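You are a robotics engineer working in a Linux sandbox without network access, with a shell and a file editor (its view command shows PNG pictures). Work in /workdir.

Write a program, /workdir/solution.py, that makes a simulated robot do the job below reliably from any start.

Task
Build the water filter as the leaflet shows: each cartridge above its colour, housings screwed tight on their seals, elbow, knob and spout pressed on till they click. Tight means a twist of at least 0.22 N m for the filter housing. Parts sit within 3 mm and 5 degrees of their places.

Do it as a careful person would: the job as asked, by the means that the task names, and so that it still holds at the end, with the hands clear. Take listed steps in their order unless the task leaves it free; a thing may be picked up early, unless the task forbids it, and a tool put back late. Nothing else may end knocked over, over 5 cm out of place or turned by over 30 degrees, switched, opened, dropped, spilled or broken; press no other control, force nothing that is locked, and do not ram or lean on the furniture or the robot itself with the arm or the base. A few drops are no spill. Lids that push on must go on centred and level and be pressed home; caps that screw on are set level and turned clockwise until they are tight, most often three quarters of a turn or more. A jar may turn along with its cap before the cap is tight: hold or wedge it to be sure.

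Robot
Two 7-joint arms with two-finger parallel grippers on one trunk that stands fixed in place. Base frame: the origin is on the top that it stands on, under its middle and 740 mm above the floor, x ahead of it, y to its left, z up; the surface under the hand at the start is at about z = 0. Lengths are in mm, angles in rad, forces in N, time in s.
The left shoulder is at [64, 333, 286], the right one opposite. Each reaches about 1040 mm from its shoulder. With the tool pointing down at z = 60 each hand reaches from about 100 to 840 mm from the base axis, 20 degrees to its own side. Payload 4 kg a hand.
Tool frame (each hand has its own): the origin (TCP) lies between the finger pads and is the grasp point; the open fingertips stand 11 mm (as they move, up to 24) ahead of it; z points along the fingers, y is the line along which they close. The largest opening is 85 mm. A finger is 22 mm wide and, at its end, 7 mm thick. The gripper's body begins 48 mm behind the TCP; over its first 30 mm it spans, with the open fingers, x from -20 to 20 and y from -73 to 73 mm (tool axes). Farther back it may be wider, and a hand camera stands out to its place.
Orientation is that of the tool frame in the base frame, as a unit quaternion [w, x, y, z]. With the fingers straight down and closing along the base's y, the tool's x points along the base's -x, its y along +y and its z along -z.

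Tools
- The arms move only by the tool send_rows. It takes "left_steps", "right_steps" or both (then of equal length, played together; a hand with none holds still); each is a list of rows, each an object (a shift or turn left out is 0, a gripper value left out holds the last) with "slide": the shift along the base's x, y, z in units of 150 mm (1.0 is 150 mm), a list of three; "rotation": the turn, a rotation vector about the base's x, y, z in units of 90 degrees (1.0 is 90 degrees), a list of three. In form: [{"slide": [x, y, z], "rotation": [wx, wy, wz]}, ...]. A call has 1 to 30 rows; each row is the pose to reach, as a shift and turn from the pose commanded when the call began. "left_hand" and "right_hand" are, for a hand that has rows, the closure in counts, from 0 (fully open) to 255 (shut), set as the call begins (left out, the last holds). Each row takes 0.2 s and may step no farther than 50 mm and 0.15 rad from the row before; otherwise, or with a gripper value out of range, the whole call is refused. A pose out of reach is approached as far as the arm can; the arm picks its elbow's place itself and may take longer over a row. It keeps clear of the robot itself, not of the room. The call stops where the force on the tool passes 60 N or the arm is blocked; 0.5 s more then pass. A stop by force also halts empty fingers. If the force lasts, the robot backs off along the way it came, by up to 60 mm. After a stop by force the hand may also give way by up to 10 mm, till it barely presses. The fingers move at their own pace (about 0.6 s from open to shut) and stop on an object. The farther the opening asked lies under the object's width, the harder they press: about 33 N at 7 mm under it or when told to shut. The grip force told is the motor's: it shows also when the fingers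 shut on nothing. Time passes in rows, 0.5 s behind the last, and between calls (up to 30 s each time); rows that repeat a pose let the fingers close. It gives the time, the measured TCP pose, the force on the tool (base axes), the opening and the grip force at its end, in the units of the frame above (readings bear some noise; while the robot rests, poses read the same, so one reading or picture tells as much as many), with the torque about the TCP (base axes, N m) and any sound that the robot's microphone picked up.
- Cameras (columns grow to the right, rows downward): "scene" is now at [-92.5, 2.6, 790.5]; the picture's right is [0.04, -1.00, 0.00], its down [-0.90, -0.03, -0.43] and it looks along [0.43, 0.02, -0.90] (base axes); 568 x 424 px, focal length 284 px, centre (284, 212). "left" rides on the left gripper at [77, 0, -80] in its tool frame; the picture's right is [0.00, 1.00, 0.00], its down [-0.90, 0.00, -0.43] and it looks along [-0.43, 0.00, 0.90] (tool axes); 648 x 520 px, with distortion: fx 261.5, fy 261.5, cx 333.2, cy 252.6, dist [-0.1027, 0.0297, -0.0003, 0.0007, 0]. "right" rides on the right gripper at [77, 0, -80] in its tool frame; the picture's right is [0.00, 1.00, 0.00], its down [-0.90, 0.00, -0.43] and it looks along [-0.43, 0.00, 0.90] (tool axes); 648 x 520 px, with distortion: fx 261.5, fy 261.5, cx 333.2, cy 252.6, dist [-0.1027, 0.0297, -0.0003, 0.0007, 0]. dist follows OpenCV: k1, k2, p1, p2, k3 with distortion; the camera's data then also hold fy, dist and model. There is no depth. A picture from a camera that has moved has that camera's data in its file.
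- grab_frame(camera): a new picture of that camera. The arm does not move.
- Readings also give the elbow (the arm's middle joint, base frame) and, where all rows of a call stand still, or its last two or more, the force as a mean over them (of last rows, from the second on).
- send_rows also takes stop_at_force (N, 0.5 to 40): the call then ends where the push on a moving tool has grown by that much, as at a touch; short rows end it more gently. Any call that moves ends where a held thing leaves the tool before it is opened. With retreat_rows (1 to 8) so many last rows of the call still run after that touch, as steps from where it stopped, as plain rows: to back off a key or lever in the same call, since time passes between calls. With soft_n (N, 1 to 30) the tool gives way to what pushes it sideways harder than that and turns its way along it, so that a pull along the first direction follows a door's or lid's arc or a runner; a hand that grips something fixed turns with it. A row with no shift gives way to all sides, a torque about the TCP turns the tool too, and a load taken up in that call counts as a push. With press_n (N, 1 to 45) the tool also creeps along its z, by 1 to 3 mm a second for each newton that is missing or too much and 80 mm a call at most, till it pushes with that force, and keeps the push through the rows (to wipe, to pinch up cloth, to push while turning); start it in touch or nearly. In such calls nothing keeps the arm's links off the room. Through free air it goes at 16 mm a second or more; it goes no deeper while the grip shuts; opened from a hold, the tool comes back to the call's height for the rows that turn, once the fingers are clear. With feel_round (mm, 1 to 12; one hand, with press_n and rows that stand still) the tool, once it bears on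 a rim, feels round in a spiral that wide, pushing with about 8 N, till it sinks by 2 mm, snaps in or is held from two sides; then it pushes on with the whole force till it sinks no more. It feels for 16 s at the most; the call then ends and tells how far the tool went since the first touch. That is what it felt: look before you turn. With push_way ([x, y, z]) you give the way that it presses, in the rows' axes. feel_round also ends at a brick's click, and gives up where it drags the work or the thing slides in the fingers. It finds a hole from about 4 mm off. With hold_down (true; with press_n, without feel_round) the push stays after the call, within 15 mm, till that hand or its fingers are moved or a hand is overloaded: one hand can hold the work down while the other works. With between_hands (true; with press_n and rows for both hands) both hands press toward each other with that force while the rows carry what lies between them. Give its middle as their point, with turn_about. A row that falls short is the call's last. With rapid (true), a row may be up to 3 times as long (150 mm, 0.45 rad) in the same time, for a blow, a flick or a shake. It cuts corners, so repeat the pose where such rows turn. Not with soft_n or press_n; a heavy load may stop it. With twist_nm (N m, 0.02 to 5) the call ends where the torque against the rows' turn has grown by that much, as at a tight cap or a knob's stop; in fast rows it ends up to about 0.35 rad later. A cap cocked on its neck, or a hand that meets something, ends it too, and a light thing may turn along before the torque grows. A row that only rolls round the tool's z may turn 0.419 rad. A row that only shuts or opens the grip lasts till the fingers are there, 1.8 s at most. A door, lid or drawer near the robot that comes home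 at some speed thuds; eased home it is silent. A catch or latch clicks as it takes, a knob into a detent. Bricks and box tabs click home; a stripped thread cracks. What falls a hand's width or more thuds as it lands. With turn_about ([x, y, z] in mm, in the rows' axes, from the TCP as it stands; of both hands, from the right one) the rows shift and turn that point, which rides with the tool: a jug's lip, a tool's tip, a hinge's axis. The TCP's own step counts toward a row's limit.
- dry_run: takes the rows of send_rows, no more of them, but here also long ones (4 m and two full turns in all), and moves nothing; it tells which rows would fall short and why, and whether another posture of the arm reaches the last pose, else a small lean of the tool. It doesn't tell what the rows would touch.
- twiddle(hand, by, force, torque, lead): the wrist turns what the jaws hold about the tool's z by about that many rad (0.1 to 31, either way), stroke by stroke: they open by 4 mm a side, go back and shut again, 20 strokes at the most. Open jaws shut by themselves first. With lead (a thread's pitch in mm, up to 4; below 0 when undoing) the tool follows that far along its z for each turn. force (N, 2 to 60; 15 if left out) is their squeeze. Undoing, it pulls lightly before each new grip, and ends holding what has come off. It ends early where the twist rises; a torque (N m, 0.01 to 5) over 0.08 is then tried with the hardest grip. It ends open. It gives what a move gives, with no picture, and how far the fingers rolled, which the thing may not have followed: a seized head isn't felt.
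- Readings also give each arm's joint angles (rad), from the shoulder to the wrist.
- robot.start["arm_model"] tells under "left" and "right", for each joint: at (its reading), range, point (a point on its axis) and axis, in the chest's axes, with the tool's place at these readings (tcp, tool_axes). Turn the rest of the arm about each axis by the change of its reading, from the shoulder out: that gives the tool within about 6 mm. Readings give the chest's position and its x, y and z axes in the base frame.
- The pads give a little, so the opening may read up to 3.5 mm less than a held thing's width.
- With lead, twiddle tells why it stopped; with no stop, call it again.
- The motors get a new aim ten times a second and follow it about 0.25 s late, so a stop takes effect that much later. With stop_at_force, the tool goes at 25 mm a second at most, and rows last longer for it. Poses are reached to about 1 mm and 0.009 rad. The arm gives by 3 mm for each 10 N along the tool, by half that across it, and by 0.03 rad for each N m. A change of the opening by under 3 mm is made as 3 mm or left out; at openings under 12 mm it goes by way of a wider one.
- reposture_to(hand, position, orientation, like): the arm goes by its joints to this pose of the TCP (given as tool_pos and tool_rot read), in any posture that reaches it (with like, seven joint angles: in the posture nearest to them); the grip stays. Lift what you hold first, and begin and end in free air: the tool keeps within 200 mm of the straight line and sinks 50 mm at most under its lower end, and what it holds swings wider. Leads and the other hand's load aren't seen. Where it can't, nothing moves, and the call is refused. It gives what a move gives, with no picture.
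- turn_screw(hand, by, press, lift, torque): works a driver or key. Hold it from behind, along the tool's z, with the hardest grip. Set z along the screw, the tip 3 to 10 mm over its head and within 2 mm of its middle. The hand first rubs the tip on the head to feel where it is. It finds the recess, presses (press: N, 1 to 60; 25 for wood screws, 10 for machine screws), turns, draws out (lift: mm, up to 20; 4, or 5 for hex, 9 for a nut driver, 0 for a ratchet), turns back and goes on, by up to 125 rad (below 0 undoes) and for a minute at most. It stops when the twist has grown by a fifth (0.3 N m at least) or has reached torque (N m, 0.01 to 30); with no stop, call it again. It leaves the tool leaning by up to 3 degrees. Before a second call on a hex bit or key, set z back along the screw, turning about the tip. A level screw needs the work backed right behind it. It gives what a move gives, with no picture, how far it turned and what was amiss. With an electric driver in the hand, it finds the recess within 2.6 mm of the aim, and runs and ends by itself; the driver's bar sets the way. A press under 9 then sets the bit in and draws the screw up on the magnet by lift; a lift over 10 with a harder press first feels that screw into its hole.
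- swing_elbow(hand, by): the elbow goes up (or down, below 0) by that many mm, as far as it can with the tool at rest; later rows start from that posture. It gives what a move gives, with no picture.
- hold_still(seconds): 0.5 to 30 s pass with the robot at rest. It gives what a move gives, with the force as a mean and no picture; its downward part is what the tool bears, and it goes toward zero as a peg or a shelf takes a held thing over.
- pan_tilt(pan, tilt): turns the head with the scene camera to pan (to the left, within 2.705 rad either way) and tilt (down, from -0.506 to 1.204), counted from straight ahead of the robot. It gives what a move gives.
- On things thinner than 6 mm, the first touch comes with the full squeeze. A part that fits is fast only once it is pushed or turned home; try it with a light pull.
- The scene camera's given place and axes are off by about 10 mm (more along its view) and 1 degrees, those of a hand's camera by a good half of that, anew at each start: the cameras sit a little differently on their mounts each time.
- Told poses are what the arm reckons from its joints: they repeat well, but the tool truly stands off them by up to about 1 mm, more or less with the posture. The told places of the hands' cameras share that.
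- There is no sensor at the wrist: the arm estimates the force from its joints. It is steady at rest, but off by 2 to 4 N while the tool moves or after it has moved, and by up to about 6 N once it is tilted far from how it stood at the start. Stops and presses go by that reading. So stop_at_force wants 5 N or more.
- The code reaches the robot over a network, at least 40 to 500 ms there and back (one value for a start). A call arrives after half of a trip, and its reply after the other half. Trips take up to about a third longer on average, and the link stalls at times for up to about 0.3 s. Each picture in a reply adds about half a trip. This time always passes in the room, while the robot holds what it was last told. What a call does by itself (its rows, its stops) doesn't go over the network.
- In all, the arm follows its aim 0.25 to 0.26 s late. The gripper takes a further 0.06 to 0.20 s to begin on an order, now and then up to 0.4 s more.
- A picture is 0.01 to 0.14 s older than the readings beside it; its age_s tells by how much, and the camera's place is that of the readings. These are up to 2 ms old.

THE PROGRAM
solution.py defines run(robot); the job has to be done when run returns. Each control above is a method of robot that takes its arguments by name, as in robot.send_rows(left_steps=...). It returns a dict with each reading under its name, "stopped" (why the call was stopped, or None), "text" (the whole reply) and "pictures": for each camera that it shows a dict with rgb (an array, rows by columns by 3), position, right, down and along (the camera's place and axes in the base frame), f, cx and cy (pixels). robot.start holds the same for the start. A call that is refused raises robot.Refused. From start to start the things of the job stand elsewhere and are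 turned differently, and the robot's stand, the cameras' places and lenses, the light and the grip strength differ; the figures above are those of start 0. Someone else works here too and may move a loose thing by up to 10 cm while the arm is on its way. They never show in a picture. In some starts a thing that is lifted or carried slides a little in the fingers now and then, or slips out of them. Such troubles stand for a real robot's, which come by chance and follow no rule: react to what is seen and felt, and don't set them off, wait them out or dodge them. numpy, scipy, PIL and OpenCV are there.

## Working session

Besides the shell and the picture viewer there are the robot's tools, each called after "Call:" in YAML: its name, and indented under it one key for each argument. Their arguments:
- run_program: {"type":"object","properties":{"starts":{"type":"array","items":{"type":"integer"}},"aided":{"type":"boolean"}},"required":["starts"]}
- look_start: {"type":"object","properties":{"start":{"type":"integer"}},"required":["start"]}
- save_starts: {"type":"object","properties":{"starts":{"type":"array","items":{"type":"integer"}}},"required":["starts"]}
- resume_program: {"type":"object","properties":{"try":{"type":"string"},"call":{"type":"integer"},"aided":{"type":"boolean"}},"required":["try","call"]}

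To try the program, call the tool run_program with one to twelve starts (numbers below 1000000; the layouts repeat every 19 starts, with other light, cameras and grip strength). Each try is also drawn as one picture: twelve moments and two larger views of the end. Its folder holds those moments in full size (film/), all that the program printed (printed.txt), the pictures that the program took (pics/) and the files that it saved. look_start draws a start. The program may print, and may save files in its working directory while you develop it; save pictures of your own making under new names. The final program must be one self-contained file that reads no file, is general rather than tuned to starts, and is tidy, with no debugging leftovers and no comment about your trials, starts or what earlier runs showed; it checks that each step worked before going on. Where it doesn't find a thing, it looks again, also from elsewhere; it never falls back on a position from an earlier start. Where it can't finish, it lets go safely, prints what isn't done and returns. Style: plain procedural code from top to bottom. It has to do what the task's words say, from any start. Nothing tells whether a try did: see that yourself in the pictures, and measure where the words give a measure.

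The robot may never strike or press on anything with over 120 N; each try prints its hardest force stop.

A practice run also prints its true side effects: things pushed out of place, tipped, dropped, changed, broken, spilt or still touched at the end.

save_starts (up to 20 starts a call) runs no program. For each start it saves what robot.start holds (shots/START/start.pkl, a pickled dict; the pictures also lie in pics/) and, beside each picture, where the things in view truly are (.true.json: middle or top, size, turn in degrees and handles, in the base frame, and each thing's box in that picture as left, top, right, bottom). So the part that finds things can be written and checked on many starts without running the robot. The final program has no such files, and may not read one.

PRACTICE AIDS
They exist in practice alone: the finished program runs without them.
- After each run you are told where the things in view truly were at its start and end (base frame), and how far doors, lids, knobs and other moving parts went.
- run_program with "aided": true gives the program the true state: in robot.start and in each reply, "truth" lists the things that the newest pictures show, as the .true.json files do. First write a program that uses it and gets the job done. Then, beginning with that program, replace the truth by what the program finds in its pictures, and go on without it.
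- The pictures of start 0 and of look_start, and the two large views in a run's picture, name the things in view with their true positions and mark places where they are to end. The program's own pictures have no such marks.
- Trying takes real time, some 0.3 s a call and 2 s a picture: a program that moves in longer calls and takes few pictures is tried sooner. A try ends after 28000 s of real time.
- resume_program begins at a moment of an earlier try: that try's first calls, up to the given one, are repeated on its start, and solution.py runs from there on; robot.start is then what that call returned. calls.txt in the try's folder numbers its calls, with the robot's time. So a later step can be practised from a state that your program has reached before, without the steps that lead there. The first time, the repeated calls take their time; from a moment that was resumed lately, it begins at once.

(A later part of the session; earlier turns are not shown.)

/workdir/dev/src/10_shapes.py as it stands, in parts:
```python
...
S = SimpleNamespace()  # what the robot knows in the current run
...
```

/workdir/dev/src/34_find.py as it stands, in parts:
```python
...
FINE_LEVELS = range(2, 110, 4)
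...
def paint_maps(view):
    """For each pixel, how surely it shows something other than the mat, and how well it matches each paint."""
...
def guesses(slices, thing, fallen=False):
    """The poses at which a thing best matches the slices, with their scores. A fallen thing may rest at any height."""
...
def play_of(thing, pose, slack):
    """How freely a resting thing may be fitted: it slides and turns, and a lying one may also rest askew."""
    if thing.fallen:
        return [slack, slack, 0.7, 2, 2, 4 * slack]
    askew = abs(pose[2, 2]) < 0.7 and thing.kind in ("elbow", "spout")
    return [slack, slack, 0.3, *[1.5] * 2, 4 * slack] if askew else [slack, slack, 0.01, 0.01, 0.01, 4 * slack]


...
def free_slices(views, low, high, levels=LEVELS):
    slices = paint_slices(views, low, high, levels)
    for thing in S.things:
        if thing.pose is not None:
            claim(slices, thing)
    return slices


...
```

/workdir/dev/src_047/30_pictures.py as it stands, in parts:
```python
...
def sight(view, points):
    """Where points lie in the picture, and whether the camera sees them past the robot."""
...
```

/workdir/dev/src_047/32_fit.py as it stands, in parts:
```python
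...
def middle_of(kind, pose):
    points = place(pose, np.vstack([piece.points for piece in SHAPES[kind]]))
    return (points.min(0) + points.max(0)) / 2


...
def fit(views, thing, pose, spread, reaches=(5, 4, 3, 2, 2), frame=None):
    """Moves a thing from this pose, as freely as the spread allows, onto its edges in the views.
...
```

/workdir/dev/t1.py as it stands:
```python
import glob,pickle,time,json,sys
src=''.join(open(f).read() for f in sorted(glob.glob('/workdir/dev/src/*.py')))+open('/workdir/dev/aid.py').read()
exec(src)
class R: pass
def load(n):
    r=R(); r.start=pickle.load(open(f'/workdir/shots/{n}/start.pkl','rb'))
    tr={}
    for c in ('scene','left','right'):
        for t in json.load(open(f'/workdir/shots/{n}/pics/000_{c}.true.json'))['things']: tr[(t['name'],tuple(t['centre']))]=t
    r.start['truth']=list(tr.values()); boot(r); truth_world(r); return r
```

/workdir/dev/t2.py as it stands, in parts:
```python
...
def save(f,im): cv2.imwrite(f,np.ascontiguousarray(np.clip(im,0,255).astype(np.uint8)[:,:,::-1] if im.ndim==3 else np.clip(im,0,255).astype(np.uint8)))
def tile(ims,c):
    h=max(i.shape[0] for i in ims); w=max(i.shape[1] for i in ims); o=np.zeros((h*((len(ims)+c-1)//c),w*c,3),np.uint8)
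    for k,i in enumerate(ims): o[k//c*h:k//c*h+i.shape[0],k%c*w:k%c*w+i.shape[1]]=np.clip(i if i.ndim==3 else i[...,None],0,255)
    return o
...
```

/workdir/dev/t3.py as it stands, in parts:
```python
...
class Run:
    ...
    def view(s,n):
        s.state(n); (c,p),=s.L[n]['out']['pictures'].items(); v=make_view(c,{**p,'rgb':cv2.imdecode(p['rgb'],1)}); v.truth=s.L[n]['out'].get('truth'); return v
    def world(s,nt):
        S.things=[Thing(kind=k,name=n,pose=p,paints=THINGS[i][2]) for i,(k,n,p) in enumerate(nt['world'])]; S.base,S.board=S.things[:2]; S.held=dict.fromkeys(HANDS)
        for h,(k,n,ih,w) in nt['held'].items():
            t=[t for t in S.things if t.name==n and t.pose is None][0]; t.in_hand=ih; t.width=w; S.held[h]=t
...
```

```bash
cd /workdir/dev; cat src/40_plan.py; cat dbg.py t3.py resume.py
```

```text
# ---------------------------------------------------------------- choosing grips

RISE = {"seal": 35, "cartridge": 40, "housing": 105, "knob": 35, "elbow": 35, "spout": 35}  # start of the way down
STEEPEST = {"seal": 0, "cartridge": 55, "housing": 0, "knob": 45, "elbow": 45, "spout": 75}  # tilt of the last grip
# Ways to take a part: the frame of the pinch, the width there, how far the pinch lies behind the fingertips, how far
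# a slanting hand is set aside, the fingers' tilts from the frame's z, the hand's turns round that axis, and a cost.
ALL_ROUND, FINELY, ACROSS, ASKEW = range(0, 360, 30), range(0, 360, 15), (90, 270), (75, 90, 105, 255, 270, 285)
TAKES = {
    "seal": [(shift(0, 22.5, 2.5) @ turn("x", -lean), 5, bite, 0, (0,), ALL_ROUND, cost)
             for lean, bite, cost in ((0, 2.2, 0), (20, 3, 0), (30, 3.2, 1.5))],
    "cartridge": [(shift(z=68), 33, 14, 0, (0, 20), ALL_ROUND, 0), (shift(z=60), 33, 12, 0, (40, 55, 70, 90), FINELY, 0),
                  (shift(z=40), 33, 12, 0, (90, 110, 130), FINELY, 1)],
    "housing": [(shift(z=76), 49, 13, 0, (0,), ALL_ROUND, 0), (shift(z=62), 49, 13, 0, (35, 45, 60, 75), FINELY, 0),
                (shift(z=48), 49, 13, 0, (90, 105, 120, 135), FINELY, 0)],
    "knob": [(shift(z=14), 26, 8, 0, (0, 20), ALL_ROUND, 0), (shift(z=13), 26, 7, 3, (32, 45, 60), ALL_ROUND, 0.5),
             (shift(z=12), 26, 8, 3, (90, 115, 135), ALL_ROUND, 1)],
    "elbow": [(shift(8.75, 0, 32.5), 34.5, 12, 0, (0, 15), ACROSS, 0), (shift(z=30), 17, 10, 0, (0,), (0, 180), 0.5),
              (shift(8.75, 0, 32.5), 34.5, 8, 8.5, (30, 45, 65, 90, 115, 135), ACROSS, 0.3),
              (shift(z=20.6) @ turn("y", 90), 41.3, 8, 6, (50, 70, 90, 110, 130), ACROSS, 1.5)],
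    "spout": [(shift(z=28), 23, 9, 5.5, (45, 60, 75, 90, 105, 120, 135), ASKEW, 0),
              (shift(z=30), 23, 8, 0, (50, 70), (0, 30, 60, 120, 150, 210, 240, 300, 330), 1),
              *[(shift(x, 0, z), 9, 7, 4, (70, 90, 110), ASKEW, 8 + x / 20) for x, z in ((0, 59), (0, 85), (52, 95))]],
}


def back(tools, distance):
    return tools @ shift(z=-distance)


def lowest(tools, balls):
    return (place(tools, balls[:, :3])[..., 2] - balls[:, 3]).min(-1)


@cache
def grips_of(kind):
    """For each way to take a part, its grips. Those of one family differ only by a turn round the part's axis."""
    lists = []
    for frame, width, bite, aside, tilts, turns, cost in TAKES[kind]:
        grips, bulk = [], hand_balls(width + 9)
        bulk = bulk[bulk[:, 2] < -15]
        for tilt, flip, a in product(tilts, (0, 180), turns):
            pinch = turn("z", a) @ frame if kind in ROUND else frame @ turn("z", a)
            tool = pinch @ turn("y", 180 - tilt) @ shift(aside * np.cos(np.radians(tilt)), 0, bite - tip_reach(width)) @ turn("z", flip)
            centres = np.array([place(back(tool, distance), bulk[:, :3]) for distance in (0, 15, 30)])
            gap = min((depth_field(piece, np.eye(4), centres) - bulk[:, 3]).min() for piece in SHAPES[kind])
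            if gap > 1 and (tilt or not flip or kind == "seal"):
                grips.append(SimpleNamespace(tool=tool, width=width, bite=bite, tilt=tilt, cost=cost + tilt / 45,
                                             family=(len(lists), tilt, flip, a * (kind not in ROUND))))
        lists.append(grips)
    return lists


def grip_gap(hand, thing, tools, width, opening, floor=1):
    """The least gap round the hand as it comes to these poses, or leaves them, with that opening."""
    if thing.kind == "seal":  # the fingertips may touch what it lies on
        tools = shift(z=3) @ tools
    wide = hand_balls(opening)
    gap = np.where((lowest(tools, np.vstack([wide, finger_balls(width)])) > floor) & (tools[:, 2, 2] < 0.1), FAR, -1.0)
    for distance in (0, 20, 45):
        alive = np.flatnonzero(gap > 0)
        if len(alive):
            centres = place(back(tools[alive], distance), wide[:, :3])
            gap[alive] = np.minimum.reduce([gap[alive], room_gap(centres, wide[:, 3], thing, table=False),
                                            trunk_gap(centres, wide[:, 3], BESIDE[hand])])
    return gap


def picks_of(thing, pose, steepest=180, lean=0.55):
    """The ways, cheapest first, in which a hand can take a part that rests at this pose."""
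    picks = {}
    for grips, hand in product(grips_of(thing.kind), HANDS):
        grips = [grip for grip in grips if grip.tilt <= steepest and (pose[2] @ grip.tool[:, 2]) < 0.1
                 and abs(pose[2] @ grip.tool[:, 1]) < (lean if abs(pose[2, 2]) < 0.995 or thing.kind == "seal" else 0.2)]
        if not grips:
            continue
        tools, width = pose @ np.array([grip.tool for grip in grips]), grips[0].width
        floor = lowest(tools, np.vstack([finger_balls(width + 15), finger_balls(width)]))
        shy = np.clip((1.3 - floor) / np.maximum(-tools[:, 2, 2], 0.1), 0, max(grips[0].bite - 4, 0))  # of the table
        tools[:, :3, 3] -= shy[:, None] * tools[:, :3, 2]
        costs, openings = np.full(len(grips), np.inf), np.zeros(len(grips))
        for spare, extra in ((13, 0),) if thing.kind == "seal" else ((24, 0), (15, 0.5), (9, 1.5)):
            gap = grip_gap(hand, thing, tools, width, width + spare)
            cost = np.where(gap > 1.5, extra + 0.3 * np.maximum(10 - gap, 0), np.inf)
            openings[cost < costs] = width + spare
            costs = np.minimum(costs, cost)
        costs += [grip.cost for grip in grips] + 4 * np.abs(tools[:, 2, 1]) + 0.1 * shy
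        clear = np.flatnonzero(np.isfinite(costs))
        for cost, index, joints in rank_ways(hand, [[back(t, 50), t, shift(z=50) @ t] for t in tools[clear]], costs[clear]):
            k = clear[index]
            picks.setdefault((hand, grips[k].family), SimpleNamespace(
                hand=hand, grip=grips[k], hold=back(grips[k].tool, shy[k]), opening=openings[k], joints=joints, cost=cost))
    return sorted(picks.values(), key=lambda pick: pick.cost)


def hooked(target, in_hand, tilt, beyond):
    """The tool's pose that holds a seal over a neck with its far side tilted down and set out beyond the neck,
    and with the inner fingertip just above the rim."""
    hold = inverse(in_hand)
    pinch = turn("z", heading(hold[:3, 3])) @ shift(24)
    tool = target @ pinch @ shift(-beyond) @ turn("y", -tilt) @ inverse(pinch) @ hold
    tip = np.array([(x, y * np.sign(in_hand[1, 3]), tip_reach(7)) for x in (-11, 11) for y in (3.6, 10.6)])
    return shift(z=target[2, 3] - place(tool, tip)[:, 2].min()) @ tool


def choose_put(hand, thing, in_hand, width, targets, costs):
    """The best of these target poses for a part that the hand holds in this way."""
    tools = np.array(targets) @ inverse(in_hand)
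    ends = np.array([hooked(target, in_hand, 7, 0) for target in targets]) if thing.kind == "seal" else tools
    gap = grip_gap(hand, thing, ends, width, width + 9, -1)
    clear = np.flatnonzero(gap > 1.5)
    ways = [[shift(z=RISE[thing.kind]) @ t, end, back(end, 50)] for t, end in zip(tools[clear], ends[clear])]
    for cost, index, joints in rank_ways(hand, ways, (costs + 0.3 * np.maximum(10 - gap, 0))[clear]):
        return SimpleNamespace(target=targets[clear[index]], joints=joints, cost=cost)
    return None


def choose_move(thing, picks, targets, costs):
    """The cheapest way for one hand to take a part with one of these picks to one of the targets."""
    best = None
    for pick in picks:
        if best and pick.cost + min(costs) + 1 > best.cost:
            break
        put = choose_put(pick.hand, thing, inverse(pick.hold), pick.grip.width, targets, costs)
        if put and (not best or pick.cost + put.cost < best.cost):
            best = SimpleNamespace(pick=pick, targets=targets, costs=costs, cost=pick.cost + put.cost, last=False)
    return best


def turned_round(pose, step=30):
    return [pose @ turn("z", a) for a in range(0, 360, step)]


def free_spots(thing, count=3):
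    """Places on the table, apart from each other, with room all round and in easy reach."""
    x, y = (v.ravel() for v in np.meshgrid(np.arange(130, 520, 15.0), S.base.pose[1, 3] + np.arange(-400, 360, 15.0)))
    room = np.full(len(x), np.inf)
    for z in (5, 40, 110):
        centres = np.c_[x, y, np.full(len(x), z)][:, None]
        gaps = [np.minimum(room_gap(centres, r, thing, table=False), trunk_gap(centres, r + 40)) for r in (0, FAR)]
        room = np.minimum(room, np.where(gaps[0] < FAR, gaps[0], FAR + gaps[1]))
    reach = np.array([np.hypot(x - 60, y - side) for side in (330, -330)])
    score = (room - 0.15 * np.maximum(reach - 620, 0).sum(0) - 0.2 * np.maximum(330 - reach, 0).sum(0)
             - 0.02 * np.linalg.norm(np.c_[x, y] - S.base.pose[:2, 3], axis=1))
    score[room < 45] = -np.inf
    spots = []
    while len(spots) < count and np.isfinite(score.max()):
        best = np.argmax(score)
        spots.append(shift(x[best], y[best]))
        score[np.hypot(x - x[best], y - y[best]) < 110] = -np.inf
    return spots


def rests(thing, pose):
    """Where a part can be left between two grips: upright places, then ones where it lies on the same side as at
    this pose. Each is a list of like poses."""
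    spots = free_spots(thing)
    if thing.kind == "seal":
        return [turned_round(shift(z=7) @ spot) for spot in spots], []
    if thing.kind in ROUND:
        upright = [turned_round(spot) for spot in spots]
    else:
        taken = [other.pose[:3, 3] for other in S.things if other.pose is not None and other is not thing]
        stands = [S.board.pose @ shift(0, y, STAND_TOP - STEM_LENGTH) for y in STANDS]
        upright = [[turned] for stand in stands for turned in turned_round(stand, 45)
                   if all(np.linalg.norm(stand[:3, 3] - point) > 15 for point in taken)]
    flat = [turned @ lying(thing.kind, 1 if pose[2, 1] * lying(thing.kind)[2, 1] > -0.5 else -1)
            for spot in spots for turned in turned_round(spot, 45)]
    return upright, [turned_round(rest, 180 if thing.kind in ROUND else 360) for rest in flat]


def resting_places(thing, pose):
    """All poses at which a part may be left for a while, and their costs."""
    upright, flat = rests(thing, pose)
    groups = (upright, 0 if thing.kind in ROUND else 8), (flat, 4)
    places = [(rest, cost) for group, cost in groups for poses in group for rest in poses]
    return [rest for rest, _ in places], np.array([cost for _, cost in places], float)


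def plan_clearing(thing):
    """A move that takes a part from where it is to a free place, or None."""
    targets, costs = resting_places(thing, thing.pose)
    return choose_move(thing, picks_of(thing, thing.pose), targets, costs) if targets else None


def gets_walled_in(thing):
    """Whether a part lies so near the base that it could not be gripped once the housings stand."""
    if (np.abs(place(inverse(S.base.pose), middle_of(thing.kind, thing.pose)[None])[0, :2]) > (160, 210)).any():
        return False
    furniture = S.furniture
    S.furniture = furniture + [turned([(27.2, DECK), (27.2, 131)], S.base.pose @ shift(y=y)) for y in NECKS]
    picks, S.furniture = picks_of(thing, thing.pose), furniture
    return len(picks) < 2


def plan_next_move(thing, goals):
    """The first move on the cheapest way to one of the goals, by way of up to three resting places; or None."""
    picks = picks_of(thing, thing.pose)
    targets, costs, steepest = goals, np.zeros(len(goals)), STEEPEST[thing.kind]
    best = choose_move(thing, [pick for pick in picks if pick.grip.tilt <= steepest], targets, costs)
    if best:
        best.last = True
    upright, flat = rests(thing, thing.pose)
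    for level, places in enumerate((upright + flat * (thing.kind == "spout"), flat, upright + flat), 1):
        if not picks or best and best.cost < picks[0].cost + 8 * level:
            break
        onward = []
        for poses in sorted(places, key=lambda poses: S.dice.random())[:24]:
            move = len(onward) < 6 and choose_move(thing, picks_of(thing, poses[0], steepest, 0.2)[:8], targets, costs)
            if move:
                onward.append((poses, move.cost + 5))
        if onward:
            targets = [pose for poses, _ in onward for pose in poses]
            costs, steepest = np.array([cost for poses, cost in onward for _ in poses]), 90
            move = choose_move(thing, picks, targets, costs)
            best = move if move and (not best or move.cost < best.cost) else best
    return best



# ---- dev instrumentation (never in the final build)
import pickle, time
np.set_printoptions(precision=2,suppress=True,linewidth=200)
DBG=SimpleNamespace(f=None,truth={},log=[],t0=time.time(),n=0,pic=0,notes=[])
TRUE_NAME={'housing':'filter housing','seal':'housing seal','white cartridge':'sediment cartridge','black cartridge':'carbon cartridge','orange cartridge':'mineral cartridge','knob':'valve knob','elbow':'inlet elbow','spout':'swivel spout'}
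def note(text,thing=None,pose=None,share=0):
    if DBG.f is None: DBG.f=open('dbg.txt','w')
    s=f"{DBG.n:4d} p{DBG.pic:03d} {S.read.get('clock',0):6.1f} {text}"
    if thing is not None:
        DBG.notes.append(dict(n=DBG.n,pic=DBG.pic,text=text,name=thing.name,kind=thing.kind,pose=pose,share=share,world=[(t.kind,t.name,t.pose) for t in S.things],held={h:(t.kind,t.name,t.in_hand,t.width) for h,t in S.held.items() if t}))
        s+=f' {thing.name}'
        if pose is not None:
            m=(pose@shift(*{'elbow':(8.75,0,21),'spout':(22.5,0,65),'base':(0,0,25),'board':(0,0,12),'housing':(0,0,46),'cartridge':(0,0,40),'knob':(0,0,11.5),'seal':(0,0,2.5)}[thing.kind]))[:3,3]
            s+=f" {share:.2f} at {m[0]:.1f},{m[1]:.1f},{m[2]:.1f} tilt {angle_between(pose[:3,2],UP):.1f} yaw {heading(pose[:3,0]):.1f}"
            c=DBG.truth.get(TRUE_NAME.get(thing.name,thing.name))
            if c:
                t=min(c,key=lambda t:np.linalg.norm(m-t['centre'])); d=m-t['centre']
                s+=f" | err {d[0]:.1f},{d[1]:.1f},{d[2]:.1f} true tilt {t['tilt']} yaw {t['yaw']}"
    DBG.f.write(s+'\n'); DBG.f.flush()
def note_call(name,a,r):
    h=a.get('hand') or ('left' if 'left_steps' in a else 'right')
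    opts={k:v for k,v in a.items() if k in('press_n','feel_round','stop_at_force','by','left_hand','right_hand')}
    if r.get('stopped') or r.get('heard') or 'press_n' in a or name=='twiddle' or a.get(h+'_hand')==255:
        note(f"  {name} {h} {opts} p {r[h+'_tool_pos']} F {r[h+'_contact_force']} w {r[h+'_grip_width']} {r.get('heard') or ''} {str(r.get('stopped') or '')[:110]} {r.get('fingers rolled','')}")
class Rec:
    def __init__(s,robot):
        s._r=robot; s.start=robot.start; s.Refused=robot.Refused; DBG.log.append(dict(name='start',args={},out=robot.start)); s.see(robot.start,True)
    def see(s,r,keep):
        new={}
        for t in r.get('truth') or []: new.setdefault(t['name'],[]).append(t)
        for k,v in new.items(): DBG.truth[k]=v+[u for u in DBG.truth.get(k,[]) if len(v)<3 and k in('filter housing','housing seal') and all(np.linalg.norm(np.subtract(u['centre'],w['centre']))>5 for w in v)][:3-len(v)]
    def __getattr__(s,n):
        f=getattr(s._r,n)
        def g(**k):
            DBG.n+=1
            try: r=f(**k)
            except s.Refused as e:
                DBG.log.append(dict(name=n,args=k,out=None,err=str(e))); note('  REFUSED '+str(e)[:150]); raise
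            if n=='grab_frame': DBG.pic=DBG.n; s.see(r,False)
            o=dict(r)
            if o.get('pictures'): o['pictures']={c:{**p,'rgb':cv2.imencode('.png',p['rgb'])[1]} for c,p in o['pictures'].items()}
            DBG.log.append(dict(name=n,args=k,out=o)); return r
        return g
_run=run
def run(robot):
    try: _run(Rec(robot))
    finally:
        pickle.dump(DBG.log,open('log.pkl','wb')); pickle.dump(dict(notes=DBG.notes,mounts=S.mounts,wall=getattr(S,'wall',0),heights=getattr(S,'dev_heights',None),base_place=getattr(S,'base_place',None)),open('notes.pkl','wb')); print('real',round(time.time()-DBG.t0),'cpu',round(time.process_time()))
# viewer for runs made with dev/dbg.py
exec(open('/workdir/dev/t2.py').read())
import re,os
def note(*a): pass
def note_call(*a): pass
class Run:
    def __init__(s,name):
        s.dir=glob.glob(f'/workdir/runs/{name}')[0]; s.L=pickle.load(open(s.dir+'/log.pkl','rb')); r=R(); r.start=s.L[0]['out']
        if 'arm_model' not in r.start: r.start['arm_model']=pickle.load(open('/workdir/shots/0/start.pkl','rb'))['arm_model']
        begin(r); S.wall=500; S.furniture=[]
        if os.path.exists(s.dir+'/notes.pkl'):
            d=pickle.load(open(s.dir+'/notes.pkl','rb')); s.notes=d['notes']; S.mounts=d['mounts']; S.wall=d['wall']; S.base_place=d['base_place']; s.heights=d['heights']
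        else:
            l=[l for l in open(s.dir+'/dbg.txt') if ' mounts ' in l][0]; S.mounts=eval(l[l.index('{'):l.index('}')+1],{'array':np.array})
        s.pics=[i for i,l in enumerate(s.L) if l['name']=='grab_frame']
        for i in s.pics[:16]: s.view(i)
    def state(s,n):
        for l in s.L[:n+1]:
            if l['out']: S.read.update({k:v for k,v in l['out'].items() if k!='pictures'})
    def view(s,n):
        s.state(n); (c,p),=s.L[n]['out']['pictures'].items(); v=make_view(c,{**p,'rgb':cv2.imdecode(p['rgb'],1)}); v.truth=s.L[n]['out'].get('truth'); return v
    def world(s,nt):
        S.things=[Thing(kind=k,name=n,pose=p,paints=THINGS[i][2]) for i,(k,n,p) in enumerate(nt['world'])]; S.base,S.board=S.things[:2]; S.held=dict.fromkeys(HANDS)
        for h,(k,n,ih,w) in nt['held'].items():
            t=[t for t in S.things if t.name==n and t.pose is None][0]; t.in_hand=ih; t.width=w; S.held[h]=t
    def clutter(s):
        cell=6.; field=ndimage.distance_transform_edt((np.arange(75)+.5)*cell>s.heights[...,None],cell)-cell/2
        S.clutter=SimpleNamespace(origin=np.r_[EVERYWHERE[0],cell/2],cell=cell,field=field.astype(np.float32))
    def show(s,pic,pat='',scale=2,pad=30,crop=True):
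        nts=[nt for nt in s.notes if nt['pic']==pic and re.search(pat,nt['text']+' '+nt['name']) and nt['pose'] is not None]
        if nts: s.world(nts[-1])
        v=s.view(pic); T=[]
        for nt in nts:
            c=[t for t in S.things if t.name==nt['name']]; t=min(c,key=lambda t:-1 if t.pose is None else np.linalg.norm(t.pose[:3,3]-nt['pose'][:3,3])); T.append((t,nt['pose']))
        im=cv2.resize(v.rgb,None,fx=scale,fy=scale,interpolation=cv2.INTER_CUBIC); al=[]
        for t,p in T:
            e=edges_of(v,t,p,2)
            if e:
                al.append(e.spots)
                for u,o,w in zip(e.spots,e.offsets,e.weights): cv2.circle(im,tuple(int(round(x)) for x in (u+.5)*scale-.5),1,(255,0,0) if w>.5 and abs(o)<1.2 else (255,255,0),-1)
        if crop and al:
            al=np.vstack(al); a=np.maximum((al.min(0)-pad)*scale,0).astype(int); b=((al.max(0)+pad)*scale).astype(int); im=im[a[1]:b[1],a[0]:b[0]]
        return im
# ---- dev: restore the knowledge of an earlier try
def restore(robot,name,n):
    d='/workdir/runs/'+name; N=pickle.load(open(d+'/notes.pkl','rb')); old=pickle.load(open('/workdir/shots/0/start.pkl','rb'))
    L=pickle.load(open(d+'/log.pkl','rb')); st={}
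    for l in L[:n+1]:
        if l['out']: st.update({k:v for k,v in l['out'].items() if k!='pictures'})
    robot.start={**st,**robot.start}; rec=Rec(robot); begin(rec); S.mounts=N['mounts']; S.base_place=N['base_place']; fence_in(N['wall'],S.base_place[0]); S.furniture=S.furniture[:1]
    for l in [l for l in L if l['name']=='grab_frame'][:16]:
        (c,p),=l['out']['pictures'].items(); make_view(c,{**p,'rgb':cv2.imdecode(p['rgb'],1)})
    S.dev_heights=N['heights']; cell=6.; field=ndimage.distance_transform_edt((np.arange(75)+.5)*cell>N['heights'][...,None],cell)-cell/2
    S.clutter=SimpleNamespace(origin=np.r_[EVERYWHERE[0],cell/2],cell=cell,field=field.astype(np.float32))
    nt=[t for t in N['notes'] if t['n']<=n][-1]
    for t,(k,_,p) in zip(S.things,nt['world']):
        t.pose=p
    for t in S.things[2:]:
        if t.pose is not None:
            s=inverse(S.base.pose)@t.pose
            if abs(s[0,3])<30 and abs(s[1,3])<150 and s[2,3]>30 and s[2,2]>.99: t.seat=s
    for h,(k,nm,ih,w) in nt['held'].items():
        t=[t for t in S.things if t.name==nm and t.pose is None][0]; t.in_hand=t.looks=ih; t.width=w; S.held[h]=t; S.hand=h
def run(robot):
    try: restore(robot,*FROM); body()
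    finally:
        pickle.dump(DBG.log,open('log.pkl','wb')); pickle.dump(dict(notes=DBG.notes,mounts=S.mounts,wall=getattr(S,'wall',0),heights=getattr(S,'dev_heights',None),base_place=getattr(S,'base_place',None)),open('notes.pkl','wb'))
```

```bash
cd /workdir/dev; cat c9.py; cat t2.py; ls -la /tmp/h1.pkl /tmp/h2.pkl
```

```text
# replay of held-part measurements under several policies
exec(open('/workdir/dev/t3.py').read())
TN={'housing':'filter housing','seal':'housing seal','white cartridge':'sediment cartridge','black cartridge':'carbon cartridge','orange cartridge':'mineral cartridge','knob':'valve knob','elbow':'inlet elbow','spout':'swivel spout'}
MID={'elbow':(8.75,0,21),'spout':(22.5,0,65),'housing':(0,0,46),'cartridge':(0,0,40),'knob':(0,0,11.5)}
def fit_h(hand,view,start,slide,sw):
    thing,tool=S.held[hand],tool_pose(hand); pinch=shift(z=tip_reach(thing.width)-8)
    start=pinch@twist([slide[0],0,slide[1],0,slide[2],0])@inverse(pinch)@start
    pose,share=fit([view],thing,tool@start,[1,.3,1,.3,sw,.3] ,(8,6,4,3,2,2) if sw>2 else (6,4,3,2,2),tool@pinch)
    return inverse(tool)@pose,share
def delta(a,b,w):
    pinch=shift(z=tip_reach(w)-8); d=inverse(pinch)@a@inverse(b)@pinch
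    return d[:3,3],np.degrees(Rotation.from_matrix(d[:3,:3]).as_rotvec())
out=[]
for name in sys.argv[2:]:
  R_=Run(name); cur=None
  for i,nt in enumerate(R_.notes):
    if nt['kind']=='seal': continue
    if nt['text']=='looks' or nt['text'].startswith('held'):
        R_.world(nt); v=R_.view(nt['pic']); hand=v.camera; th=S.held[hand]; tool=tool_pose(hand)
        tr=[t for t in v.truth or [] if t['name']==TN[nt['name']]]
        if nt['text']=='looks':
            ih=th.in_hand
            if th.kind=='spout': ih=ih@shift(z=-1)
            cur=dict(run=name,n=nt['n'],kind=th.kind,w=th.width,ih=ih,looks=fit_h(hand,v,ih,(0,0,0),.5),obs=[]); out.append(cur)
        elif cur and tr:
            t=min(tr,key=lambda t:np.linalg.norm(t['centre']-tool[:3,3])); L=cur['looks'][0]
            un=fit([v],th,tool@L,np.full(6,.01),(2,))[1]
            F=[fit_h(hand,v,L,(0,0,0),.5)]
            if max(un,F[0][1])<.85:
                F+=[fit_h(hand,v,L,s,.5) for s in list(product((0,-6,6),(0,-6,6),(0,)))[1:]+[(0,0,a) for a in (-6,6,-12,12,-20,20)]]
                F+=[fit_h(hand,v,max(F,key=lambda p:p[1])[0],(0,0,0),5)]
            cur['obs'].append(dict(n=nt['n'],tool=tool,true=t,un=un,F=[(f,s,*delta(f,L,th.width)) for f,s in F],old=nt['pose']))
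pickle.dump(out,open(sys.argv[1],'wb'))
exec(open('/workdir/dev/t1.py').read())
SURV=['023_start0','023_start3']+[f'024_start{s}' for s in (1,2,4,9,10,12,14,17)]
def vload(run):
    """views of a logged run; S.true = things by truth"""
    L=pickle.load(open(f'/workdir/runs/{run}/log.pkl','rb')); r=R(); r.start=L[0]['out']; boot(r)
    S.tints={c:[] for c in ('scene',*HANDS)}; S.mounts={c:np.zeros(6) for c in ('scene',*HANDS)}
    V=[]; tr={}
    for l in L:
        o=l['out']
        if not o: continue
        if l['name']!='grab_frame': S.read.update({k:v for k,v in o.items() if k!='pictures'})
        for t in o.get('truth') or []:
            if not any(u['name']==t['name'] and np.linalg.norm(np.subtract(u['centre'],t['centre']))<4 for u in tr.values()): tr[len(tr)]=t
        for c,p in (o.get('pictures') or {}).items(): V.append(make_view(c,p)); V[-1].truth=o.get('truth')
    S.raw=list(tr.values()); S.true=truth_things(S.raw)
    return V
def save(f,im): cv2.imwrite(f,np.ascontiguousarray(np.clip(im,0,255).astype(np.uint8)[:,:,::-1] if im.ndim==3 else np.clip(im,0,255).astype(np.uint8)))
def tile(ims,c):
    h=max(i.shape[0] for i in ims); w=max(i.shape[1] for i in ims); o=np.zeros((h*((len(ims)+c-1)//c),w*c,3),np.uint8)
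    for k,i in enumerate(ims): o[k//c*h:k//c*h+i.shape[0],k%c*w:k%c*w+i.shape[1]]=np.clip(i if i.ndim==3 else i[...,None],0,255)
    return o
def overlay(v,things,scale=3,reach=2,crop=True,pad=20):
    im=cv2.resize(v.rgb,None,fx=scale,fy=scale,interpolation=cv2.INTER_CUBIC); al=[]
    for t in things:
        e=edges_of(v,t,t.pose,reach)
        if e:
            al.append(e.spots)
            for u,n,o,w in zip(e.spots,e.normals,e.offsets,e.weights):
                cv2.circle(im,tuple(int(round(x)) for x in (u+.5)*scale-.5),1,(255,0,0) if w>.5 and abs(o)<1.2 else (255,255,0),-1)
    if crop and al:
        al=np.vstack(al); a=np.maximum((al.min(0)-pad)*scale,0).astype(int); b=((al.max(0)+pad)*scale).astype(int); im=im[a[1]:b[1],a[0]:b[0]]
    return im
def tget(k): return [t for t in S.true if t.kind==k]
def cload(run):
    """views with calibrated mounts and fitted poses"""
    V=vload(run); M=pickle.load(open('/workdir/dev/sf2.pkl','rb'))[2]; P=pickle.load(open('/workdir/dev/sf3.pkl','rb'))[1][run]
    S.mounts=M[run]; S.mounts.setdefault('scene',np.zeros(6))
    for t in S.true:
        c=[p for n,p in P if n==t.name and np.linalg.norm(p[:3,3]-t.pose[:3,3])<20]
        if c: t.pose=c[0]
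    S.things=S.true; S.base=tget('base')[0]; S.board=tget('board')[0]
    return V
PNT={'filter base':('white',),'seal board':('orange',),'housing seal':('black',),'sediment cartridge':('white',),'carbon cartridge':('black',),'mineral cartridge':('orange',),'filter housing':('blue','pale blue'),'valve knob':('red',),'inlet elbow':('blue',),'swivel spout':('grey',)}
def perr(kind,a,b):
    d=np.linalg.norm(middle_of(kind,a)-middle_of(kind,b)); ang=angle_between(a[:3,2],b[:3,2])
    if kind in('elbow','spout','base','board'): ang=max(ang,angle_between(a[:3,0],b[:3,0]))
    return d,ang
-rw-r--r-- 1 agent agent 1668175 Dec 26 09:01 /tmp/h1.pkl
-rw-r--r-- 1 agent agent 1541339 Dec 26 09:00 /tmp/h2.pkl
```

```bash
cd /workdir/runs/048_start1; awk '$1>=480 && $1<=1800' dbg.txt | grep -v 'confirm' | cut -c1-190 | head -90
```

```text
 488 p488  830.5 held 0 prior housing 0.79 at 414.5,331.0,151.7 tilt 0.2 yaw 150.1 | err -0.5,-0.0,1.7 true tilt 0 yaw -120.0
 491 p491  834.7 held 2 prior housing 0.61 at 414.8,332.2,53.5 tilt 0.1 yaw 150.0 | err -0.2,0.2,0.5 true tilt 0 yaw -121.0
 497 p497  840.8 move housing left (0, 0, 0, 0) open 73.0 last True cost 1.3
 519 p519  872.4 SETBACK the housing is not where it was
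 752 p752 1233.2 SETBACK the housing was not found
 983 p983 1594.2 SETBACK the housing was not found
1249 p1249 2018.4 SETBACK the housing was not found
1333 p1330 2154.6   REFUSED it found no way there; nothing moved
1334 p1330 2154.6   REFUSED it found no way there; nothing moved
1335 p1330 2154.6   REFUSED it found no way there; nothing moved
1523 p1523 2448.2 SETBACK the housing was not found
1740 p1740 2791.7   guess 0.45 False housing 0.76 at 357.8,369.2,46.0 tilt 0.0 yaw -4.0 | err -0.2,0.2,0.0 true tilt 0 yaw -120.0
1740 p1740 2791.7 refound housing 0.00 at 357.8,369.2,46.0 tilt 0.0 yaw -4.0 | err -0.2,0.2,0.0 true tilt 0 yaw -120.0
1740 p1740 2791.7 move housing left (0, 0, 0, 0) open 73.0 last True cost 2.3
1763 p1761 2827.5   send_rows left {'left_hand': 255} p [358.8, 370.3, 84.4] F [0.9, 1.1, 1.5] w 50.1   
1764 p1764 2827.5 looks housing 0.00 at 360.1,370.2,46.9 tilt 3.4 yaw -7.9 | err 2.1,0.2,0.9 true tilt 0 yaw -120.0
1766 p1766 2829.9 held 1 prior housing 0.44 at 360.7,370.0,95.5 tilt 0.4 yaw -8.1 | err 2.7,-0.0,-0.5 true tilt 0 yaw -120.0
1766 p1766 2829.9 SLID housing 0.70 at 358.5,370.4,96.2 tilt 2.9 yaw -8.1 | err 0.5,0.4,0.2 true tilt 0 yaw -120.0
1772 p1772 2838.5 held 0 prior housing 0.83 at 262.4,11.6,195.6 tilt 0.1 yaw -89.9 | err 0.4,-0.4,0.6 true tilt 3 yaw 158.0
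1775 p1775 2843.6 held 0 prior housing 0.78 at 262.1,10.9,105.9 tilt 0.4 yaw -90.4 | err 0.1,-0.1,-0.1 true tilt 3 yaw 157.0
1778 p1775 2848.0   send_rows left {'stop_at_force': 8} p [262.9, 12.4, 129.4] F [0.7, 1.0, 2.3] w 50.1  stopped in row 8 (left hand): the force on the tool changed by as much as was asked; 
1781 p1775 2909.3   twiddle left {'by': 16} p [263.0, 12.0, 123.8] F [0.8, 1.1, 2.5] w 74.8  the twist at the wrist rose to the torque asked for 12.357
1782 p1775 2911.0   send_rows left {'left_hand': 255} p [263.0, 12.0, 123.8] F [0.1, -0.1, 2.5] w 50.7   
1786 p1786 2915.8 seated housing 0.88 at 263.6,11.4,87.0 tilt 0.2 yaw -89.7 | err 0.6,-0.6,2.0 true tilt 0 yaw 146.0
1786 p1786 2915.8 move housing left (1, 45, 180, 0) open 64.0 last False cost 10.3
```

```bash
cd /workdir/runs/048_start1; awk '$1>=495 && $1<=1000' dbg.txt | cut -c1-170 | head -60; cd /workdir/dev; cat > /tmp/v1.py <<'E'
exec(open('/workdir/dev/t3.py').read())
R_=Run('048_start1')
print([p for p in R_.pics if 510<p<760])
ims=[R_.view(p).rgb for p in [p for p in R_.pics if 515<p<760][:12]]
save('/tmp/a.png',cv2.resize(tile(ims,4),None,fx=.6,fy=.6,interpolation=cv2.INTER_AREA))
E
python /tmp/v1.py
```

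```text
 497 p497  840.8 confirm housing 0.69 at 415.8,331.7,46.0 tilt 0.0 yaw 149.3 | err 0.8,-1.3,0.0 true tilt 0 yaw -120.0
 497 p497  840.8 move housing left (0, 0, 0, 0) open 73.0 last True cost 1.3
 519 p519  872.4 confirm housing 0.11 at 399.3,330.9,46.0 tilt 0.0 yaw 148.3 | err 41.3,-38.1,0.0 true tilt 0 yaw -120.0
 519 p519  872.4 SETBACK the housing is not where it was
 553 p553  920.6 confirm seal board 0.78 at 157.6,-79.6,12.0 tilt 0.0 yaw -3.4 | err -0.4,0.4,0.0 true tilt 0 yaw -93.0
 553 p553  920.6 confirm housing 0.92 at 75.0,223.1,26.3 tilt 91.7 yaw -83.1 | err -1.0,0.1,0.3 true tilt 92 yaw -172.0
 553 p553  920.6 confirm elbow 0.88 at 213.2,366.3,8.5 tilt 90.7 yaw 140.6 | err -0.8,1.3,0.5 true tilt 90 yaw 141.0
 553 p553  920.6 confirm spout 0.73 at 352.1,49.5,9.6 tilt 93.6 yaw -10.4 | err -0.9,-0.5,0.6 true tilt 94 yaw -89.0
 684 p684 1120.7 confirm filter base 0.89 at 262.5,11.4,25.0 tilt 0.0 yaw 0.0 | err -0.5,0.4,0.0 true tilt 0 yaw -90.0
 684 p684 1120.7 confirm seal board 0.88 at 157.5,-79.7,12.0 tilt 0.0 yaw -3.5 | err -0.5,0.3,0.0 true tilt 0 yaw -93.0
 684 p684 1120.7 confirm housing 0.95 at 75.0,223.2,26.3 tilt 91.7 yaw -82.6 | err -1.0,0.2,0.3 true tilt 92 yaw -172.0
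 684 p684 1120.7 confirm knob 0.92 at 50.8,-237.3,11.5 tilt 0.0 yaw 0.1 | err -0.2,0.7,-0.5 true tilt 0 yaw -154.0
 684 p684 1120.7 confirm elbow 0.98 at 213.5,366.2,8.5 tilt 90.6 yaw 140.8 | err -0.5,1.2,0.5 true tilt 90 yaw 141.0
 684 p684 1120.7 confirm spout 0.59 at 351.5,49.9,9.4 tilt 94.4 yaw -9.8 | err -1.5,-0.1,0.4 true tilt 94 yaw -89.0
 718 p718 1181.9 confirm housing 0.95 at 74.7,223.0,26.3 tilt 91.7 yaw -83.1 | err -1.3,0.0,0.3 true tilt 92 yaw -172.0
 718 p718 1181.9 confirm elbow 0.90 at 213.2,366.0,8.5 tilt 90.8 yaw 140.7 | err -0.8,1.0,0.5 true tilt 90 yaw 141.0
 718 p718 1181.9 confirm spout 0.82 at 352.2,49.5,9.3 tilt 94.4 yaw -10.7 | err -0.8,-0.5,0.3 true tilt 94 yaw -89.0
 752 p752 1233.2 confirm filter base 0.83 at 264.0,11.6,25.0 tilt 0.0 yaw -0.4 | err 1.0,0.6,0.0 true tilt 0 yaw -90.0
 752 p752 1233.2 confirm seal board 0.87 at 157.2,-80.0,12.0 tilt 0.0 yaw -3.5 | err -0.8,0.0,0.0 true tilt 0 yaw -93.0
 752 p752 1233.2 SETBACK the housing was not found
 807 p807 1320.0 confirm filter base 0.83 at 262.4,12.0,25.0 tilt 0.0 yaw -0.1 | err -0.6,1.0,0.0 true tilt 0 yaw -90.0
 807 p807 1320.0 confirm seal board 0.84 at 157.5,-79.6,12.0 tilt 0.0 yaw -3.5 | err -0.5,0.4,0.0 true tilt 0 yaw -93.0
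 807 p807 1320.0 confirm housing 0.94 at 74.8,223.5,26.3 tilt 91.7 yaw -82.7 | err -1.2,0.5,0.3 true tilt 92 yaw -172.0
 807 p807 1320.0 confirm elbow 0.92 at 212.8,366.7,8.6 tilt 91.0 yaw 140.6 | err -1.2,1.7,0.6 true tilt 90 yaw 141.0
 807 p807 1320.0 confirm spout 0.74 at 352.2,49.5,9.3 tilt 94.1 yaw -10.5 | err -0.8,-0.5,0.3 true tilt 94 yaw -89.0
 919 p919 1491.5 confirm filter base 0.95 at 262.9,11.5,25.0 tilt 0.0 yaw -0.0 | err -0.1,0.5,0.0 true tilt 0 yaw -90.0
 919 p919 1491.5 confirm seal board 0.88 at 157.5,-79.8,12.0 tilt 0.0 yaw -3.5 | err -0.5,0.2,0.0 true tilt 0 yaw -93.0
 919 p919 1491.5 confirm housing 0.94 at 75.2,222.9,26.3 tilt 91.7 yaw -82.4 | err -0.8,-0.1,0.3 true tilt 92 yaw -172.0
 919 p919 1491.5 confirm knob 0.99 at 50.9,-237.9,11.5 tilt 0.0 yaw 1.3 | err -0.1,0.1,-0.5 true tilt 0 yaw -154.0
 919 p919 1491.5 confirm elbow 0.95 at 213.3,365.9,8.7 tilt 91.4 yaw 141.2 | err -0.7,0.9,0.7 true tilt 90 yaw 141.0
 919 p919 1491.5 confirm spout 0.60 at 351.7,49.5,9.3 tilt 95.3 yaw -11.0 | err -1.3,-0.5,0.3 true tilt 94 yaw -89.0
 940 p940 1528.8 confirm elbow 0.93 at 213.3,365.7,8.7 tilt 91.6 yaw 140.7 | err -0.7,0.7,0.7 true tilt 90 yaw 141.0
 983 p983 1594.2 confirm filter base 0.82 at 264.8,12.4,25.0 tilt 0.0 yaw -0.7 | err 1.8,1.4,0.0 true tilt 0 yaw -90.0
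 983 p983 1594.2 confirm seal board 0.86 at 158.0,-79.5,12.0 tilt 0.0 yaw -3.5 | err 0.0,0.5,0.0 true tilt 0 yaw -93.0
 983 p983 1594.2 confirm spout 0.68 at 346.0,47.8,9.2 tilt 95.8 yaw -9.5 | err -7.0,-2.2,0.2 true tilt 94 yaw -89.0
 983 p983 1594.2 SETBACK the housing was not found
[519, 528, 535, 547, 553, 580, 595, 606, 612, 621, 624, 641, 656, 664, 669, 680, 684, 694, 704, 718, 730, 737, 746, 752]
```

View /tmp/a.png

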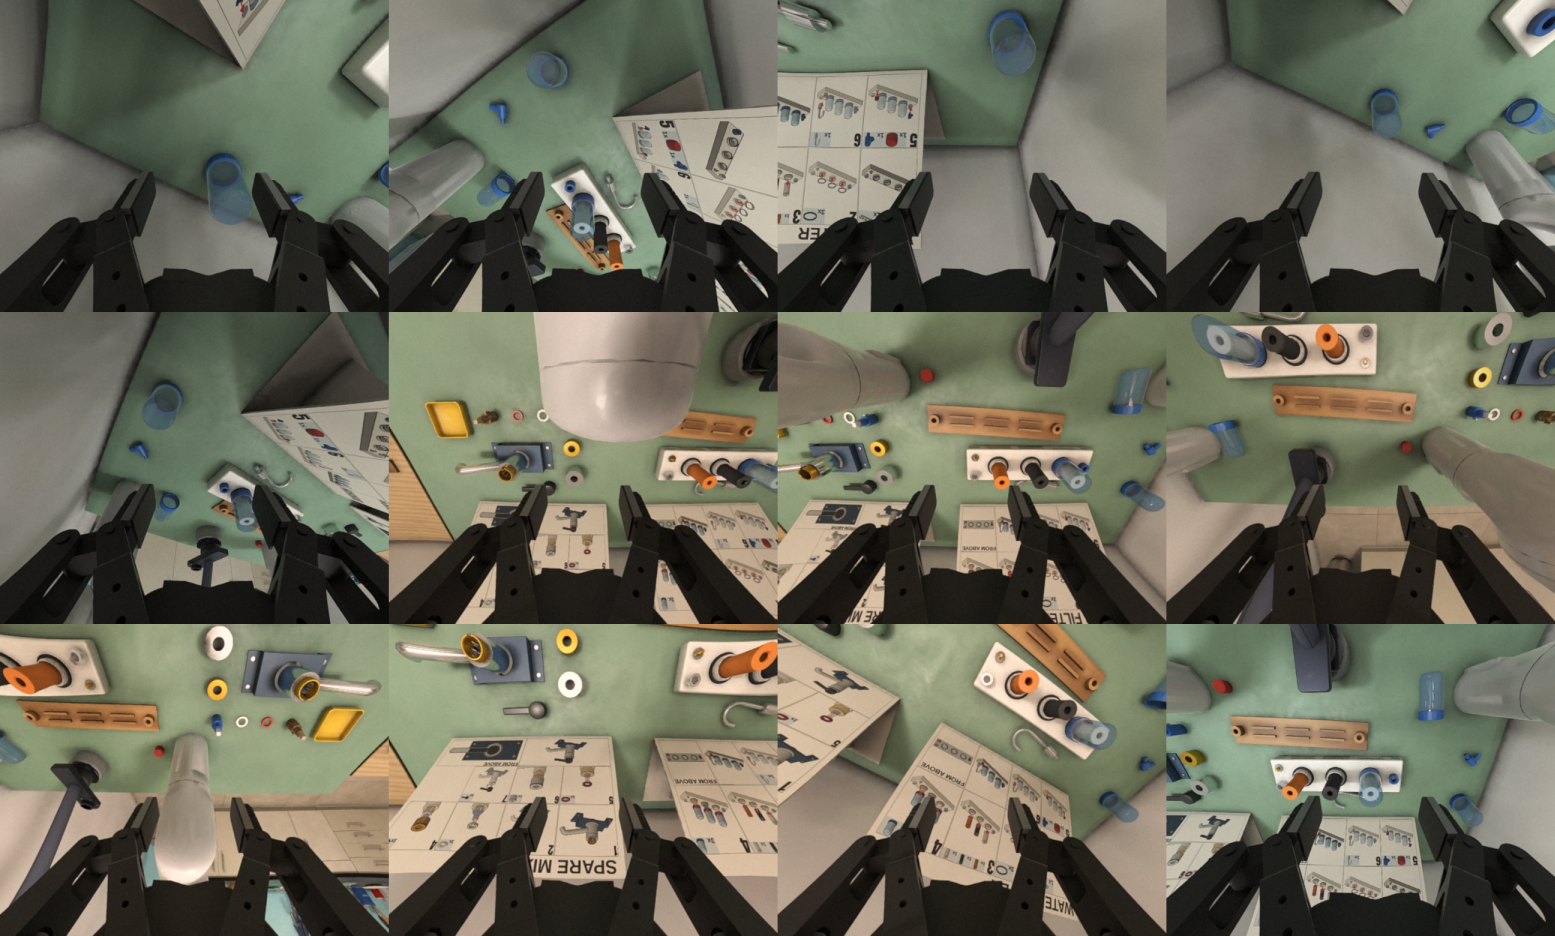

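```bash
cd /workdir/dev; cat > /tmp/v1.py <<'E'
exec(open('/workdir/dev/t3.py').read())
R_=Run('048_start1')
nt=[n for n in R_.notes if n['n']==553][0]; R_.world(nt)
V=[R_.view(p) for p in (528,535,547,553)]
ims=[]
for v in V:
    u,_=sight(v,np.array([[358.,369,46]])); x,y=u[0].astype(int); m=paint_maps(v)
    sl=np.s_[max(y-70,0):y+70,max(x-70,0):x+70]
    ims+= [v.rgb[sl], m[sl][...,0]*255, m[sl][...,1]*255,m[sl][...,2]*255, (v.colour[sl][...,2]-v.colour[sl][...,1])*255]
save('/tmp/a.png',cv2.resize(tile(ims,5),None,fx=1.6,fy=1.6))
th=[t for t in S.things if t.name=='housing' and t.pose is None][0]
spot=th.last_seen if th.last_seen is not None else np.array([415.,331])
sl=free_slices(V,spot-200,spot+200,FINE_LEVELS)
for s,p in guesses(sl,th)[:6]: print(s,middle_of('housing',p),p[2,2],fit(V,th,p,play_of(th,p,4))[1])
for s,p in guesses(sl,th,True)[:6]: print('F',s,middle_of('housing',p),p[2,2])
E
python /tmp/v1.py
```

```text
0.26979001803556457 [348.17 369.63  27.41] -0.029666244085110757 0.095053725
0.22203831910155714 [339.7  384.7   45.75] 1.0 0.11744165
0.2099387412890792 [340.01 370.76  27.41] -0.02966624408511076 0.08141496
0.19802170619368553 [369.7  364.7   45.75] 1.0 0.24477501
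0.1575909098610282 [370.41 368.2   27.41] -0.02966624408511076 0.18687952
0.03636322636157274 [361.7  340.7   45.75] 1.0 0.026278082
F 0.36100254487246275 [363.79 365.61  50.81] 0.9396926207859083
F 0.3003609851002693 [356.87 368.2   50.81] 0.9396926207859083
F 0.29030551202595234 [353.2  362.2   45.75] 1.0
F 0.20823704125359654 [351.48 373.8   32.55] 0.17364817766693041
F 0.19760817289352417 [291.43 190.14  49.73] -0.7660444431189778
F 0.19444262329488993 [339.2  384.2   49.75] 1.0
```

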